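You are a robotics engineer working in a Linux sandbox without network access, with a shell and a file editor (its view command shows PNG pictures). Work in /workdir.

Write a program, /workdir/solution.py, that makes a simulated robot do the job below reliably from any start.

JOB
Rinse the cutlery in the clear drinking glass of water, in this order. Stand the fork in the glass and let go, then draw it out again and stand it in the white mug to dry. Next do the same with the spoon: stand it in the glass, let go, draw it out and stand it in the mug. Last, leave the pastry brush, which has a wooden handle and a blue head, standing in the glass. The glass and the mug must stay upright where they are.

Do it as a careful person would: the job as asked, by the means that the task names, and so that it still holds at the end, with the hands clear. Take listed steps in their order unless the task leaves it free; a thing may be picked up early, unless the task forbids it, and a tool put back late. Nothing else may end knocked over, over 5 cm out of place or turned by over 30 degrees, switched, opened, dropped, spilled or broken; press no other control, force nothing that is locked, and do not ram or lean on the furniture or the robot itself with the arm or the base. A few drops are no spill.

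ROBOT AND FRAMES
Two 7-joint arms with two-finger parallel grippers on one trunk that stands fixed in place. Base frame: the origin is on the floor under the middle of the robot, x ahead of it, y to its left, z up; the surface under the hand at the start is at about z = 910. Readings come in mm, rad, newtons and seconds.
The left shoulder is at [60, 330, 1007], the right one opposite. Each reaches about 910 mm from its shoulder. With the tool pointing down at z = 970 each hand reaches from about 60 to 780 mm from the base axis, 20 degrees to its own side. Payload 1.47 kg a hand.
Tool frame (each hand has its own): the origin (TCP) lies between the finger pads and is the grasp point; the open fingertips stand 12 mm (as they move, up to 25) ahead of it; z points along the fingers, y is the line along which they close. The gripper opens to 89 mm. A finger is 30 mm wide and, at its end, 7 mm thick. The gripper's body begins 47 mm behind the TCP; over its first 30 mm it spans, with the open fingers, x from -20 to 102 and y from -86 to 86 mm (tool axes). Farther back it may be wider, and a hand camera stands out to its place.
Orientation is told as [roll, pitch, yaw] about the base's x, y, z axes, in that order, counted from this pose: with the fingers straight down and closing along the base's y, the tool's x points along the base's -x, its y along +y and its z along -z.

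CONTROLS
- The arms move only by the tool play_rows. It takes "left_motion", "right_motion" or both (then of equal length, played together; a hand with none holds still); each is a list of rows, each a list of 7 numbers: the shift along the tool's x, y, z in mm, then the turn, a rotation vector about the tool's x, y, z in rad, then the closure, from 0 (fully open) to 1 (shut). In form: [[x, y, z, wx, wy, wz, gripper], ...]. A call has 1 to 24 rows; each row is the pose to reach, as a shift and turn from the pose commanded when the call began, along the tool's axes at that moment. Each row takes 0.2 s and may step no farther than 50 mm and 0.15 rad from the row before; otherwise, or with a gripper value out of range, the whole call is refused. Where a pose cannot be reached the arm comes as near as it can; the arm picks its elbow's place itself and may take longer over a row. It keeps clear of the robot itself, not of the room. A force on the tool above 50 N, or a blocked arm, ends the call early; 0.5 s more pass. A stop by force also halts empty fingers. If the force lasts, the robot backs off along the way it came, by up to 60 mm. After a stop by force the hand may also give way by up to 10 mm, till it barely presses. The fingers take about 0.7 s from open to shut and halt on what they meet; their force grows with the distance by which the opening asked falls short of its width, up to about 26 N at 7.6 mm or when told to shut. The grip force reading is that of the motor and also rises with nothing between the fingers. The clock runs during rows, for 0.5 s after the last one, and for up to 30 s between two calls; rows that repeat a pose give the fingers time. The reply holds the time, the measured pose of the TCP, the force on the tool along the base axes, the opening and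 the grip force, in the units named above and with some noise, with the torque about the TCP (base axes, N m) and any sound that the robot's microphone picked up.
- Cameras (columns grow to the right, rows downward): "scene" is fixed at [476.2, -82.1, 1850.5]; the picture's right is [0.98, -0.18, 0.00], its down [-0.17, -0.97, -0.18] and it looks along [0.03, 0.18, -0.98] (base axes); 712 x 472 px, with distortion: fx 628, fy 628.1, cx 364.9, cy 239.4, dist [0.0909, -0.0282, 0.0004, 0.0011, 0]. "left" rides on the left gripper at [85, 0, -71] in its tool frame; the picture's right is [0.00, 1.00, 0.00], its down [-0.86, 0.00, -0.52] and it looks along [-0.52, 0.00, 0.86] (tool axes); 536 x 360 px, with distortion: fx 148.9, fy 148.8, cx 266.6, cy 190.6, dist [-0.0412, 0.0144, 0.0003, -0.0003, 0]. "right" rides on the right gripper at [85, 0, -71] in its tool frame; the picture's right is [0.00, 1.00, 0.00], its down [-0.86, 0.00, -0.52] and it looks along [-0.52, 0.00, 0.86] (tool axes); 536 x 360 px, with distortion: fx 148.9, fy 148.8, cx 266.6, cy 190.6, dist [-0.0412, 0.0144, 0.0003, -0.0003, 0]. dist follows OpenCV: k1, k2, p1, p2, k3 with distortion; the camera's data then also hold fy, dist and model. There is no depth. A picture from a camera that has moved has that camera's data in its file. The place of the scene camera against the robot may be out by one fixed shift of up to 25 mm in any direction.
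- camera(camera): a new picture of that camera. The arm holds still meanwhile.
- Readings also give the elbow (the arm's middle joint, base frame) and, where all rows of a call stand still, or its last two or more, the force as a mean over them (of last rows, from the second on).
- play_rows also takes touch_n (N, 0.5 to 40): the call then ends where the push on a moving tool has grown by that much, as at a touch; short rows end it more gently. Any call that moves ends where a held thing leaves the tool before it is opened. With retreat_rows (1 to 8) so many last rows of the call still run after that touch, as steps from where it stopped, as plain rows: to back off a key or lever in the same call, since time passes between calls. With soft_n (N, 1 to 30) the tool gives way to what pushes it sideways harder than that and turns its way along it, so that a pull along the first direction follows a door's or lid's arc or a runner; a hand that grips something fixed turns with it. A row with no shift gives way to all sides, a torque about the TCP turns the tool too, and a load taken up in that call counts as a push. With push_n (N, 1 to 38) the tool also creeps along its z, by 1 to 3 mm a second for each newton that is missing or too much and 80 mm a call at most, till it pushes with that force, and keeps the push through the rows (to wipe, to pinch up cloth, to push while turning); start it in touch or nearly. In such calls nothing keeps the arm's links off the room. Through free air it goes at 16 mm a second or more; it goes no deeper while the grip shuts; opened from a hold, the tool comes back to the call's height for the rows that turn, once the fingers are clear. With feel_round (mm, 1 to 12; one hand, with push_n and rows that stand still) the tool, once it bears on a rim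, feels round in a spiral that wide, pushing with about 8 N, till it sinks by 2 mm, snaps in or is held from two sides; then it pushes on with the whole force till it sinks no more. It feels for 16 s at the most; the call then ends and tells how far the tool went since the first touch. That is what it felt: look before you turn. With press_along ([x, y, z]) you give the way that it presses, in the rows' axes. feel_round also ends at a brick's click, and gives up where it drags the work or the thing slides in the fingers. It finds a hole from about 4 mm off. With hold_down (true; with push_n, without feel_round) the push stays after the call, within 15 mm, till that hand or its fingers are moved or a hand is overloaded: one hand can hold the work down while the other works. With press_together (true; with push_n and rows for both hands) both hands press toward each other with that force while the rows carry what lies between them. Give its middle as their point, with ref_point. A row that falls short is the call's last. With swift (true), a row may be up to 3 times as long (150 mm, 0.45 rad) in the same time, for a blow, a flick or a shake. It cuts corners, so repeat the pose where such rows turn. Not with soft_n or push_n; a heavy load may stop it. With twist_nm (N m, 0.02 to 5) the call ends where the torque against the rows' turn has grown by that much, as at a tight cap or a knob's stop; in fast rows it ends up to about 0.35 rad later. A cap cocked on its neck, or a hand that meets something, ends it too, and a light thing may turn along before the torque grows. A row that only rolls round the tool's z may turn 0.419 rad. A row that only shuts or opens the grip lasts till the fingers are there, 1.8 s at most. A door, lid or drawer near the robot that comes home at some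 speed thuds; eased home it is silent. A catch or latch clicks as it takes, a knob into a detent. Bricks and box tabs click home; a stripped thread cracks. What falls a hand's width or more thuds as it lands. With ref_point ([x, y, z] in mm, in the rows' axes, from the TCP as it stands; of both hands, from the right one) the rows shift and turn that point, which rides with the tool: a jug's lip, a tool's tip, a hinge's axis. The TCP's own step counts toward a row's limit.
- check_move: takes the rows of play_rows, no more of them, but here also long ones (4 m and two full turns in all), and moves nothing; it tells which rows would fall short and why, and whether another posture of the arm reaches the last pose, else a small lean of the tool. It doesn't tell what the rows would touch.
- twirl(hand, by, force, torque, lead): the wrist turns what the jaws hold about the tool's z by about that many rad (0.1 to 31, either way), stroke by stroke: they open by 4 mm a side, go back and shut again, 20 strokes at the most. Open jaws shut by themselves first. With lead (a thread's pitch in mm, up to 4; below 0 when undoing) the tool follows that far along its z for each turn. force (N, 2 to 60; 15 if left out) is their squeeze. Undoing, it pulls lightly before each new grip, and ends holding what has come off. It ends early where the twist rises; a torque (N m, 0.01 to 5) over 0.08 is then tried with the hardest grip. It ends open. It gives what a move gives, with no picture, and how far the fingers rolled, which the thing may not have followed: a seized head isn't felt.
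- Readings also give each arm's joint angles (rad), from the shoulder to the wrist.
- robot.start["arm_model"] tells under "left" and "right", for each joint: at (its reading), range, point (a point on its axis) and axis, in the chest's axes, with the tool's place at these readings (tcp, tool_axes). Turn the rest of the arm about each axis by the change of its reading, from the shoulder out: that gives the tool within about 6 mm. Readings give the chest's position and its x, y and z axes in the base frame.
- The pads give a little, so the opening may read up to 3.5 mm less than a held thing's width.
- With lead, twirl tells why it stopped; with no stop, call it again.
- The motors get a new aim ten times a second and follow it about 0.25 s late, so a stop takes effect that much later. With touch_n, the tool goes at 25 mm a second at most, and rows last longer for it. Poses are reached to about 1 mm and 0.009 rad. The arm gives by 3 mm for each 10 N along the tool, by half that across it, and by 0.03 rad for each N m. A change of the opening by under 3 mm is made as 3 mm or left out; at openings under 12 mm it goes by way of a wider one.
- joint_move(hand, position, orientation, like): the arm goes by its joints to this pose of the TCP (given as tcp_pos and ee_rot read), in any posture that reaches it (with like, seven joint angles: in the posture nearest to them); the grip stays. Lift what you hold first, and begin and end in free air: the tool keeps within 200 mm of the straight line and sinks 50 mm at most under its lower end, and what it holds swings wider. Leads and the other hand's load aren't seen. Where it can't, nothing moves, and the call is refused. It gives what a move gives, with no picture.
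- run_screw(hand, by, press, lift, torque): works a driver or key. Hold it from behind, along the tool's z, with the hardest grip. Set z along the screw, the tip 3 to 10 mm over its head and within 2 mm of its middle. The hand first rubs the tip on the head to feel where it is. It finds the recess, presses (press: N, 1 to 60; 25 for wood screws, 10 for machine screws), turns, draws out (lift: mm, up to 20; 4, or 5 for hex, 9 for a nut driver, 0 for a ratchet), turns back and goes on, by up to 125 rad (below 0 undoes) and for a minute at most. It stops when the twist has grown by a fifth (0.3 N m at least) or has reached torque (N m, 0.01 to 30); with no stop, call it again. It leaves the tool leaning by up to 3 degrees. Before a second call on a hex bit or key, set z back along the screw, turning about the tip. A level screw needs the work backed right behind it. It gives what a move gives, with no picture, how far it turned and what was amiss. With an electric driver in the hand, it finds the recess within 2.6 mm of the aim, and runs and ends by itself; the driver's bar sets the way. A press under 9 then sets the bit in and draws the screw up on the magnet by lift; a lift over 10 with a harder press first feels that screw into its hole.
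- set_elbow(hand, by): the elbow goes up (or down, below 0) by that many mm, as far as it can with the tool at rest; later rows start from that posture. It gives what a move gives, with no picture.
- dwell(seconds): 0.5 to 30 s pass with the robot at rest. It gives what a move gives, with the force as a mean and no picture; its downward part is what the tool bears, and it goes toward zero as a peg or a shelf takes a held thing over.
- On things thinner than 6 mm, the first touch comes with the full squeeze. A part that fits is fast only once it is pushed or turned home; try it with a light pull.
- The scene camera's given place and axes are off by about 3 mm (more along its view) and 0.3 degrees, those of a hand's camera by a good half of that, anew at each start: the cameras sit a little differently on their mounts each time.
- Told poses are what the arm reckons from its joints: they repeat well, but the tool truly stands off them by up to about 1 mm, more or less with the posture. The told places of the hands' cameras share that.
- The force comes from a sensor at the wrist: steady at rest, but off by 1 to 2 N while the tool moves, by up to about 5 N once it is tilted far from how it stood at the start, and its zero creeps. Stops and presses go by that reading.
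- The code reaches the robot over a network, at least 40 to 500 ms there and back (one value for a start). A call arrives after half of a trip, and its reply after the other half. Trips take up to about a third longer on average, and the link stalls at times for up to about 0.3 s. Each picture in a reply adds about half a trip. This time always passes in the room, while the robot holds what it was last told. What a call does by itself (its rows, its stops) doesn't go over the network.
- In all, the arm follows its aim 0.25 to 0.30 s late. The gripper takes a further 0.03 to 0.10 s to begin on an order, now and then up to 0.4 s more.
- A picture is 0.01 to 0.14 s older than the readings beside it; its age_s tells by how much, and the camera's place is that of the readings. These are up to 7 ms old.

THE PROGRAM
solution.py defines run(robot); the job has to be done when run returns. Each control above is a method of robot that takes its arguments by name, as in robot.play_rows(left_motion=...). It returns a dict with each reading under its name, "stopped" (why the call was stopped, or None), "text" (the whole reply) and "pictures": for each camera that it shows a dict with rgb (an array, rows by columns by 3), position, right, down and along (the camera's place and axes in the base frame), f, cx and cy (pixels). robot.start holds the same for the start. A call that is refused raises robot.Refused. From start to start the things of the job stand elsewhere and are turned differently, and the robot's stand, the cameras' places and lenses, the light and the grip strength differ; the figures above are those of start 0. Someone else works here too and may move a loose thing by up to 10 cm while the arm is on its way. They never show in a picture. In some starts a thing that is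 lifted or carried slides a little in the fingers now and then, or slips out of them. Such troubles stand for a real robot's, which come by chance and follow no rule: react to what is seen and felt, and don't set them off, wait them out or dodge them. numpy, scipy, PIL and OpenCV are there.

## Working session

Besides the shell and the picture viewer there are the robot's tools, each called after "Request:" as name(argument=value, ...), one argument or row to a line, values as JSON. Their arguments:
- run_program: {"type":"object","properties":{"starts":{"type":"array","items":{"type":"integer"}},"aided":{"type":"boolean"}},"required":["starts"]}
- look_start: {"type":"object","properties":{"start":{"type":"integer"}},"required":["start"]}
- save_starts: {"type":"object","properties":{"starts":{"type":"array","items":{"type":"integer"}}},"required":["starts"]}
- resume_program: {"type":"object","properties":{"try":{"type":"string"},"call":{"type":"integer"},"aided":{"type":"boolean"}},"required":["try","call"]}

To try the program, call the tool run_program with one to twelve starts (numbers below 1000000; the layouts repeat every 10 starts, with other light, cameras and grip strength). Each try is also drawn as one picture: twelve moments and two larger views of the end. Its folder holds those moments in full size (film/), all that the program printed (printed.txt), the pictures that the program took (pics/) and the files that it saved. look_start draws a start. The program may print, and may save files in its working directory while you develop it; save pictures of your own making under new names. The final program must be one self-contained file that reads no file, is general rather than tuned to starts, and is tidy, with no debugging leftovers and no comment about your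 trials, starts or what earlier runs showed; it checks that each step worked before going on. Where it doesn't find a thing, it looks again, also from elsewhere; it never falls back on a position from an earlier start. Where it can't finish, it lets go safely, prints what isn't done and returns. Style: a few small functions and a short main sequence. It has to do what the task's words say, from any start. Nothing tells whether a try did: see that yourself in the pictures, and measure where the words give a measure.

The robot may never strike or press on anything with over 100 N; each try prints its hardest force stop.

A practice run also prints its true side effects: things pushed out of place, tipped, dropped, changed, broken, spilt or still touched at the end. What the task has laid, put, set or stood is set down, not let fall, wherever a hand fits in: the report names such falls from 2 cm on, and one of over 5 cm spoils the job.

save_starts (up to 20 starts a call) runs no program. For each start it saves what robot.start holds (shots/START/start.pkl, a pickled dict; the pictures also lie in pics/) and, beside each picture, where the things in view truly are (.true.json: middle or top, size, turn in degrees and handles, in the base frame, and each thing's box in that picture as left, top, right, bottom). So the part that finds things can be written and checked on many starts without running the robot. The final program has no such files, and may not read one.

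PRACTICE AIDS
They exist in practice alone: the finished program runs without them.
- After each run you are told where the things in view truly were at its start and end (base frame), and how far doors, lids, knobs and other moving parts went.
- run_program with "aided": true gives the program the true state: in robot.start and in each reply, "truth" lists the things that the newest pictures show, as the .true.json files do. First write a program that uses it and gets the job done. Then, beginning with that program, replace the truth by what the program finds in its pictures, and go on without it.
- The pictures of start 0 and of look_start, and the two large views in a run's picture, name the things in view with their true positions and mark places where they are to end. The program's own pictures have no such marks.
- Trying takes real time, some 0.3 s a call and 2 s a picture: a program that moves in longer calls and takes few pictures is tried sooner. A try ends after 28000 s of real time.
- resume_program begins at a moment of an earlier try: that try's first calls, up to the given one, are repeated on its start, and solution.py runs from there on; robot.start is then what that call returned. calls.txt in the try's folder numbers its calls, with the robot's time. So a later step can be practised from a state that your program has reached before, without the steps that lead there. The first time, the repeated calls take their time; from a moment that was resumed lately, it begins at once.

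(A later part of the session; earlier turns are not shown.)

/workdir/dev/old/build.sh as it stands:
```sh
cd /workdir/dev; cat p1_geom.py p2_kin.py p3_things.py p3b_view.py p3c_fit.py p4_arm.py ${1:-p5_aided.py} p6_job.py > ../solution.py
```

```bash
cd /workdir/dev; cat p6_job.py p9_dev.py data.py build.sh
```

```text
# ---------------------------------------------------------------- from and to the counter

def picking_ways(utensil):
    """Ways down to grips with the fingertips on the counter astride the utensil, and how little each is liked."""
    ways, dislike = [], []
    for along, pitch, roll, camera in itertools.product((0, -12, 10, -30), (0, -10, 10, -20, 20), (0, -8, 8), (0, 180)):
        grip = utensil.pose @ shift(utensil.neck + along) @ turn("YXZ", pitch, roll, camera) @ TOOL_DOWN @ shift(z=-17)
        tips = place(grip, np.array([(x, y, 25.0) for x in (-15, 15) for y in (-20, 20)]))
        grip = shift(z=COUNTER - tips[:, 2].min()) @ grip
        ways.append([shift(z=25) @ grip @ shift(z=-95), shift(z=25) @ grip, grip, shift(z=110) @ grip])
        dislike.append(abs(along) / 6 + (pitch / 12) ** 2 + abs(roll) / 5)
    return np.array(ways), dislike


def pick(cell, utensil):
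    """Take the utensil by its neck, with the right hand if that reaches it."""
    opening, others = utensil.width(utensil.neck) + 26, cell.loose_balls(utensil)
    reachable = np.isfinite(cell.right.rate(picking_ways(utensil)[0], hand_balls(opening), others, True)[0]).any()
    arm = cell.right if reachable else cell.left
    arm.other.park()
    arm.grip(opening)
    for _ in range(5):
        best = arm.go(*picking_ways(utensil), hand_balls(opening), others, True)[0]
        view = cell.look(arm.side)
        for vessel in cell.vessels:
            find(cell, vessel, [view], 28)
        was = utensil.pose
        if refind(cell, utensil, [view]) < 10 and gap(was, utensil.pose)[1] < 0.1:
            break
    _, near, grip, lifted = picking_ways(utensil)[0][best]
    if (arm.move(near, shift(z=10) @ grip, step=5, touch=6)
            or not arm.move(shift(z=-6) @ grip, step=0.8, touch=3) or arm.tcp[2, 3] > grip[2, 3] + 7):
        raise Trouble(f"the fingers did not come down on the counter beside the {utensil.name}")
    arm.take(utensil, utensil.pose)
    arm.move(lifted)


def lay_down(arm):
    """Set the held utensil down on a free part of the counter."""
    cell, riding = arm.cell, arm.riding()
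    ways, dislike = [], []
    for x, y, heading, slope, face in itertools.product((450, 510), (-40, 30, 100), range(0, 360, 45), (0, 20, 40), (0, 180)):
        tool = shift(x, y) @ turn("ZYX", heading, slope, face) @ inverse(arm.hold)
        tool = shift(z=COUNTER - (place(tool, riding[:, :3])[:, 2] - riding[:, 3]).min()) @ tool
        ways.append([shift(z=100) @ tool, tool, shift(z=20) @ tool @ shift(z=-70)])
        dislike.append(((tool @ arm.hold)[2, 3] - COUNTER) / 4 + slope / 4 + face / 40)
    arm.other.park()
    _, down, away = ways[arm.go(ways, dislike, riding, cell.loose_balls(), True)[0]]
    arm.move(shift(z=15) @ down, step=5, touch=5) or arm.move(shift(z=-25) @ down, step=1, touch=3)
    pose = arm.tcp @ arm.hold
    utensil = arm.let_go(36)
    utensil.pose = shift(*pose[:2, 3], COUNTER) @ turn("Z", stance(pose)[0])
    arm.move(away)


# ---------------------------------------------------------------- from hand to hand

def handle_grip(utensil, face, slant=35):
    """Tool pose, in the utensil's frame, that takes the end of the handle from behind and below."""
    return shift(*utensil.at(utensil.along[0] + 19)) @ turn("XYZ", face, 90 - slant, 180) @ shift(z=-4)


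def taking_way(grip):
    return [grip @ shift(z=-75), grip, shift(z=40) @ grip]


def hand_over(giver, taker):
    cell, utensil = giver.cell, giver.load
    face = 0 if giver.hold[2, 2] < 0 else 180
    offers, dislike = [], []
    for x, y, z, heading, slope in itertools.product((440, 490, 540), (-20, 40, 100), (1030, 1070, 1120, 1170), (-60, -80, -100), (40, 55)):
        offers.append(shift(x, y, z) @ turn("ZYX", heading, slope, face))
        dislike.append(abs(x - 490) / 40 + abs(y - 40) / 60 + (z - 1030) / 50)
    taking = np.array([taking_way(offer @ handle_grip(utensil, face)) for offer in offers])
    dislike += taker.rate(taking, hand_balls(45), cell.loose_balls())[0]
    giving = [[tool @ shift(z=-65), tool] for tool in offers @ inverse(giver.hold)]
    best, postures = giver.go(giving, dislike, giver.riding(), cell.loose_balls())
    taker.grip(45)
    show(giver, giving[best][1], postures, place(offers[best], utensil.spine)[25])

    pose, face, slants = giver.tcp @ giver.hold, 0 if giver.hold[2, 2] < 0 else 180, np.array([35, 27, 43])
    taking = [taking_way(pose @ handle_grip(utensil, face, slant)) for slant in slants]
    others = np.vstack([cell.loose_balls(), giver.body()])
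    _, grip, lifted = taking[taker.go([way[:2] for way in taking], abs(slants - 35) / 2, hand_balls(45), others)[0]]
    taker.move(grip)
    taker.take(utensil, pose)
    giver.let_go(40)
    giver.move(giver.tcp @ shift(z=-65))
    taker.move(lifted)


# ---------------------------------------------------------------- into and out of a vessel

LEANS = np.array([15, 21, 27])


def standing_ways(arm, vessel, paths):
    """Tool ways for paths of the utensil into the vessel: from beside it, in, and away again."""
    over, down, rest = np.moveaxis(shift(*vessel.centre) @ paths, -3, 0)
    beside = over.copy()
    beside[..., :2, 3] -= 45 * over[..., :2, 0] / np.linalg.norm(over[..., :2, 0], axis=-1, keepdims=True)
    tools = np.stack([beside, over, down, rest], -3) @ inverse(arm.hold)
    return np.concatenate([tools, tools[..., 3:, :, :] @ shift(z=-70)], -3)


def hover(arm, vessel):
    """Hold the utensil over the vessel and see both; tells the path in and the view."""
    cell, utensil = arm.cell, arm.load
    liked = -20 if vessel is cell.glass else 20 if utensil is cell.fork else -65
    paths, dislike = [], []
    for lean, face in itertools.product(LEANS, (0, 180)):
        path = way_in(utensil, vessel, lean, face)
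        camera_below = (path[1] @ inverse(arm.hold))[2, 0] < 0
        for heading in range(-120, 91, 10):
            paths.append(turn("Z", heading) @ path)
            dislike.append(abs(lean - 18) / 6 + 3 * camera_below + abs(heading - liked) / 20)
    ways = standing_ways(arm, vessel, np.array(paths))
    best, postures = arm.go(ways, dislike, hand_balls(36), cell.loose_balls())
    was = arm.hold
    view = show(arm, ways[best, 1], postures, (*vessel.centre, vessel.rim + 60))
    if refind(cell, vessel, [view, cell.look(arm.side)]) > 25:
        raise Trouble(f"the {vessel.name} stands elsewhere")
    if gap(*(hold @ shift(*utensil.spine[-1]) for hold in (was, arm.hold)))[0] > 25:
        raise Trouble(f"the {utensil.name} has slid in the fingers")
    return paths[best], view


def stand(arm, vessel):
    """Lower the utensil to the floor of the vessel, lean it to the rim and let go."""
    cell, utensil = arm.cell, arm.load
    path, before = hover(arm, vessel)
    way = standing_ways(arm, vessel, path)[1:]
    if np.isinf(arm.rate(way[None], hand_balls(36), arm.around())[0][0]):
        raise Trouble(f"the way into the {vessel.name} is not clear")
    over, down = way[:2]
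    arm.move(over, step=10)
    touched = (arm.move(shift(z=18) @ down, step=5, touch=5) or arm.move(shift(z=-16) @ down, step=0.8, touch=2.5))
    rise = arm.tcp[2, 3] - down[2, 3]
    if not touched or rise > 30:
        raise Trouble(f"the {utensil.name} did not come down on the floor of the {vessel.name}")
    arm.hold = arm.hold @ shift(x=rise / -path[1][2, 0])
    down, rest, away = standing_ways(arm, vessel, path)[2:]
    arm.move(shift(z=1.5) @ down, rest, step=6)
    set_standing(utensil, vessel, *stance(path[2]))
    arm.let_go(36)
    arm.move(away)
    view = cell.look(arm.other.side)
    refind(cell, vessel, [view, cell.look(arm.side)])
    if not find_standing(utensil, view.since(before), 60):
        raise Trouble(f"the {utensil.name} does not show in the {vessel.name}")


def draw_out(arm, utensil):
    cell, vessel, pose = arm.cell, utensil.vessel, utensil.pose
    heading, face = stance(pose)
    grip = handle_grip(utensil, face)
    paths = [shift(*vessel.centre) @ turn("Z", heading) @ way_in(utensil, vessel, lean, face) @ grip for lean in LEANS]
    ways = [[pose @ grip @ shift(z=-70), pose @ grip, shift(z=8) @ down, over] for over, down, _ in paths]
    others = np.vstack([cell.loose_balls(utensil), arm.other.body()])
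    _, grip, upright, over = ways[arm.go(ways, abs(LEANS - 20) / 6, hand_balls(45), others)[0]]
    arm.grip(45)
    arm.move(grip, step=12)
    utensil.lost = True
    arm.take(utensil, pose)
    utensil.lost = False
    arm.move(upright, over, step=10)


# ---------------------------------------------------------------- the job

def withdraw(arm):
    """Get a hand out of close quarters after a step has gone wrong."""
    cell = arm.cell
    if arm.load:
        lack = COUNTER + 125 - place(arm.tcp @ arm.hold, arm.load.spine)[:, 2].min()
        if lack > 10 and clearance(arm.balls(arm.q, arm.riding())[-11:], cell.placed_vessels(), cell.loose_balls()) < 10:
            arm.move(shift(z=lack) @ arm.tcp, step=10)
    elif arm.opening == 0 or clearance(arm.body()[11:], cell.placed_vessels(), arm.around()) < 15 and not arm.parked:
        arm.grip(max(arm.opening, 36))
        arm.move(arm.tcp @ shift(z=-75))


def next_step(cell, utensil, vessel):
    left, right = cell.arms
    missing = [thing for thing in (*cell.vessels, utensil) if thing.lost]
    if missing:
        seek(cell, missing[0])
    elif left.load and inverse(left.hold)[0, 3] < -50:
        stand(left, vessel)
    elif left.load or right.load and right.fumbles >= 3:
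        lay_down(left if left.load else right)
    elif right.load:
        hand_over(right, left)
    elif utensil.vessel:
        draw_out(left, utensil)
    else:
        pick(cell, utensil)


def bring(cell, utensil, vessel):
    """Step on, from whatever has happened, till the utensil is seen standing in the vessel."""
    cell.setbacks = 0
    while utensil.lost or utensil.vessel is not vessel:
        try:
            next_step(cell, utensil, vessel)
        except Trouble as trouble:
            print(trouble)
            cell.setbacks += 1
            for arm in cell.arms:
                arm.fumbles += 1
                withdraw(arm)
            if cell.setbacks > 10:
                raise


def clear_hands(cell):
    for arm in (cell.right, cell.left):
        try:
            if arm.load:
                lay_down(arm)
            arm.park()
        except Trouble as trouble:
            print(trouble)


def run(robot):
    cell = Cell(robot)
    steps = [(cell.fork, cell.glass), (cell.fork, cell.mug), (cell.spoon, cell.glass), (cell.spoon, cell.mug),
             (cell.brush, cell.glass)]
    try:
        for thing in (*cell.vessels, *cell.utensils):
            seek(cell, thing)
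        while steps:
            bring(cell, *steps[0])
            steps.pop(0)
    except Trouble as trouble:
        print(f"{trouble}; not done:", ", ".join(f"{utensil.name} into {vessel.name}" for utensil, vessel in steps))
    clear_hands(cell)


# ================= development wrapper: only logs =================
import pickle, time, traceback
LOG, TEXT, TRUTH, CTX = [], [], {}, {}
USE_TRUTH = False
def say(*a): TEXT.append(' '.join(str(x) for x in a))
def true_pose(o, near):
    c = [shift(*o['centre']) @ turn('ZYX', o['yaw'], s * t, r) @ shift(z=-o['size'][2] / 2) for s in (1, -1) for t, r in ((o['tilt'], 0), (180 - o['tilt'], 180))]
    return min(c, key=lambda p: gap(p, near)[1])
def truth_of(thing):
    if isinstance(thing, Vessel):
        n = {'glass': 'tumbler', 'mug': 'mug'}[thing.name]
        if n + '_top' in TRUTH: return np.array(TRUTH[n + '_top']['top'][:2])
        return np.array(TRUTH[n]['centre'][:2]) if n == 'tumbler' and n in TRUTH else None
    return TRUTH.get(thing.name)
def _look(cell, camera):
    r = cell.robot.camera(camera=camera)
    t = {o['name'] + ('_top' if 'top' in o else ''): o for o in r.get('truth', [])}
    TRUTH.update(t)
    arms = np.vstack([arm.body() for arm in cell.arms])
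    v = View(r['pictures'][camera], arms); v.n = len(LOG)
    LOG.append(dict(camera=camera, picture=r['pictures'][camera], arms=arms, truth=dict(TRUTH), fresh=list(t), step=CTX.get('step'), calls=[]))
    return v
Cell.look = _look
_since = View.since
def since(s, b):
    v = _since(s, b); v.before = b.n; return v
View.since = since
_search = search
def search(*a, **k):
    f = _search(*a, **k); CTX.setdefault('fits', []).append(f); return f
_find = find
def find(cell, thing, views, span):
    CTX['fits'] = []; was, lost = thing.pose, thing.lost; t0 = time.process_time()
    ok = _find(cell, thing, views, span); tr = truth_of(thing); e = ''
    if tr is not None and ok:
        e = (thing.centre - tr).round(0) if isinstance(thing, Vessel) else (((thing.centre - tr['centre'][:2]) @ thing.pose[:2, :2]).round(0), round((bearing(thing.pose[:3, 0]) - tr['yaw'] + 180) % 360 - 180))
    LOG[views[0].n]['calls'].append(('find', thing.name, [v.n for v in views], span, was, lost))
    say('    find', thing.name, [v.n for v in views], span, ok, 'grade %.2f' % CTX['fits'][0][0][0], 'rivals', [round(float(f[0][0]), 2) for f in CTX['fits'][1:]], thing.centre.round(0) if ok else '', 'err', e, 'cpu %.1f' % (time.process_time() - t0))
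    return ok
_see_hold = see_hold
def see_hold(arm, view):
    CTX['fits'] = []; u, was = arm.load, arm.hold
    LOG[view.n]['calls'].append(('hold', u.name, view.before, arm.side, arm.tcp, was))
    try: _see_hold(arm, view)
    finally:
        ends = u.spine[[5, -1]]; P = arm.tcp @ arm.hold; tr = truth_of(u); e = ''
        if tr:
            T = true_pose(tr, P); e = 'err %s prior err %s' % tuple(((place(X, ends) - place(T, ends)) @ T[:3, :3]).round(0).tolist() for X in (P, arm.tcp @ was))
            if USE_TRUTH:
                H = inverse(arm.tcp) @ T; arm.hold = shift(H[0, 3], 0, H[2, 3]) @ turn("YX", -np.degrees(np.arctan2(H[2, 0], H[0, 0])), 0 if H[1, 1] > 0 else 180)
        d = place(inverse(P), view.eye[None])[0]
        say('    hold', arm.side, u.name, view.n, 'grade %.2f' % CTX['fits'][0][0][0], 'eye', d.round(0), 'change', ((place(arm.hold, ends) - place(was, ends)) @ was[:3, :3]).round(0)[:, [0, 2]].tolist(), e)
_find_standing = find_standing
def find_standing(u, view, span):
    CTX['fits'] = []; LOG[view.n]['calls'].append(('standing', u.name, getattr(view, 'before', None), u.vessel.name, u.vessel.centre, u.pose, span))
    ok = _find_standing(u, view, span); tr = truth_of(u); e = ''
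    if tr:
        T = true_pose(tr, u.pose); e = ((place(u.pose, u.spine[[5]]) - place(T, u.spine[[5]])) @ T[:3, :3]).round(0)
    say('    standing', u.name, view.n, ok, 'grade %.2f' % CTX['fits'][0][0][0], 'err', e)
    return ok
def traced(f):
    def g(*a):
        cell = a[0] if isinstance(a[0], Cell) else a[0].cell; CTX['step'] = f.__name__
        say(f.__name__, [getattr(x, 'name', getattr(x, 'side', '')) for x in a], 'call', CTX['n'], 't %.0f' % cell.state['clock'])
        try: return f(*a)
        except Trouble as t:
            say('  TROUBLE', t, 'call', CTX['n']); raise
    return g
pick, lay_down, hand_over, stand, draw_out, seek = map(traced, (pick, lay_down, hand_over, stand, draw_out, seek))
_rate = Arm.rate
def rate(s, *a):
    r = _rate(s, *a); CTX['cost'] = r[0].copy(); return r
Arm.rate = rate
_go = Arm.go
def go(s, ways, *a):
    t0, n0 = time.process_time(), CTX['n']; b, q = _go(s, ways, *a)
    say('    go', s.side, b, 'of', len(ways), np.array(ways)[b][0][:3, 3].round(0), 'q', q[0].round(1), 'calls', CTX['n'] - n0, 'cpu %.1f' % (time.process_time() - t0)); return b, q
Arm.go = go
_route = Arm.route
def route(s, goal):
    r = _route(s, goal)
    if r is None: say('    NO ROUTE', s.side)
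    return r
Arm.route = route
_swing = Arm.swing
def swing(s, q):
    r = _swing(s, q)
    if not r: say('    SWING FAILED', s.side, q.round(2), s.q.round(2))
    return r
Arm.swing = swing
_move = Arm.move
def move(s, *p, **k):
    r = _move(s, *p, **k)
    if r: say('    touch', s.side, k, 'left', (s.tcp[:3, 3] - p[-1][:3, 3]).round(1), s.read('force'))
    return r
Arm.move = move
_take = Arm.take
def take(s, u, pose):
    try: _take(s, u, pose)
    finally: say('    take', s.side, s.read('gripper_width'), s.read('force'))
Arm.take = take
class Counting:
    def __init__(s, robot): s.robot, s.start, s.Refused = robot, robot.start, robot.Refused
    def __getattr__(s, name):
        def f(**k):
            CTX['n'] += 1; return getattr(s.robot, name)(**k)
        return f
_run = run
def run(robot):
    CTX['n'] = 0; np.set_printoptions(suppress=True)
    try: _run(Counting(robot))
    except Exception: print(traceback.format_exc())
    say('END calls', CTX['n'], 'cpu %.0f' % time.process_time())
    open('debug.txt', 'w').write('\n'.join(TEXT) + '\n')
    for l in LOG: l['picture'] = dict(l['picture'])
    pickle.dump(LOG, open('log.pkl', 'wb'))
import pickle,glob,numpy as np,cv2
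from common import *
np.set_printoptions(suppress=True,precision=2,linewidth=170)
M={}; exec(open('/workdir/dev/core.py').read(),M); globals().update({k:v for k,v in M.items() if not k.startswith('__')})
def logs(pat='006_start*'):
    for d in sorted(glob.glob('/workdir/runs/'+pat)):
        yield d.split('/')[-1], pickle.load(open(d+'/log.pkl','rb'))
def true_pose(o, near):
    c = [shift(*o['centre']) @ turn('ZYX', o['yaw'], s * t, r) @ shift(z=-o['size'][2] / 2) for s in (1, -1) for t, r in ((o['tilt'], 0), (180 - o['tilt'], 180))]
    return min(c, key=lambda p: gap(p, near)[1])
def tile(ims,nc,name='/tmp/s.png'):
    h=max(i.shape[0] for i in ims); w=max(i.shape[1] for i in ims)
    ims=[np.pad(i,((0,h-i.shape[0]),(0,w-i.shape[1]),(0,0))) for i in ims]
    while len(ims)%nc: ims.append(ims[0]*0)
    cv2.imwrite(name,np.vstack([np.hstack(ims[i:i+nc]) for i in range(0,len(ims),nc)])[...,::-1])
def draw(pic,items,scale=2,box=None):
    v=View(pic); im=cv2.resize(pic['rgb'],None,fx=scale,fy=scale,interpolation=cv2.INTER_CUBIC)
    for th,pose,col in items:
        o=th.outline(place(inverse(pose),v.eye[None])[0]); o=o[o[:,6]>0] if hasattr(th,'spine') else o[:60]
        for p in v.pixels(pose[None],o[:,:3])[0]: cv2.circle(im,(int((p.real+.5)*scale),int((p.imag+.5)*scale)),0 if scale<3 else 1,col,-1)
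    return im if box is None else im[box[1]*scale:box[3]*scale,box[0]*scale:box[2]*scale]
cd /workdir/dev; cat p1_geom.py p2_kin.py p3_things.py p3b_view.py p4_arm.py p5_see.py p6_job.py > core.py
if [ "$1" = final ]; then cp core.py ../solution.py; else cat core.py p9_dev.py > ../solution.py; fi
if [ "$1" = truth ]; then sed -i 's/^USE_TRUTH = False/USE_TRUTH = True/' ../solution.py; fi
```

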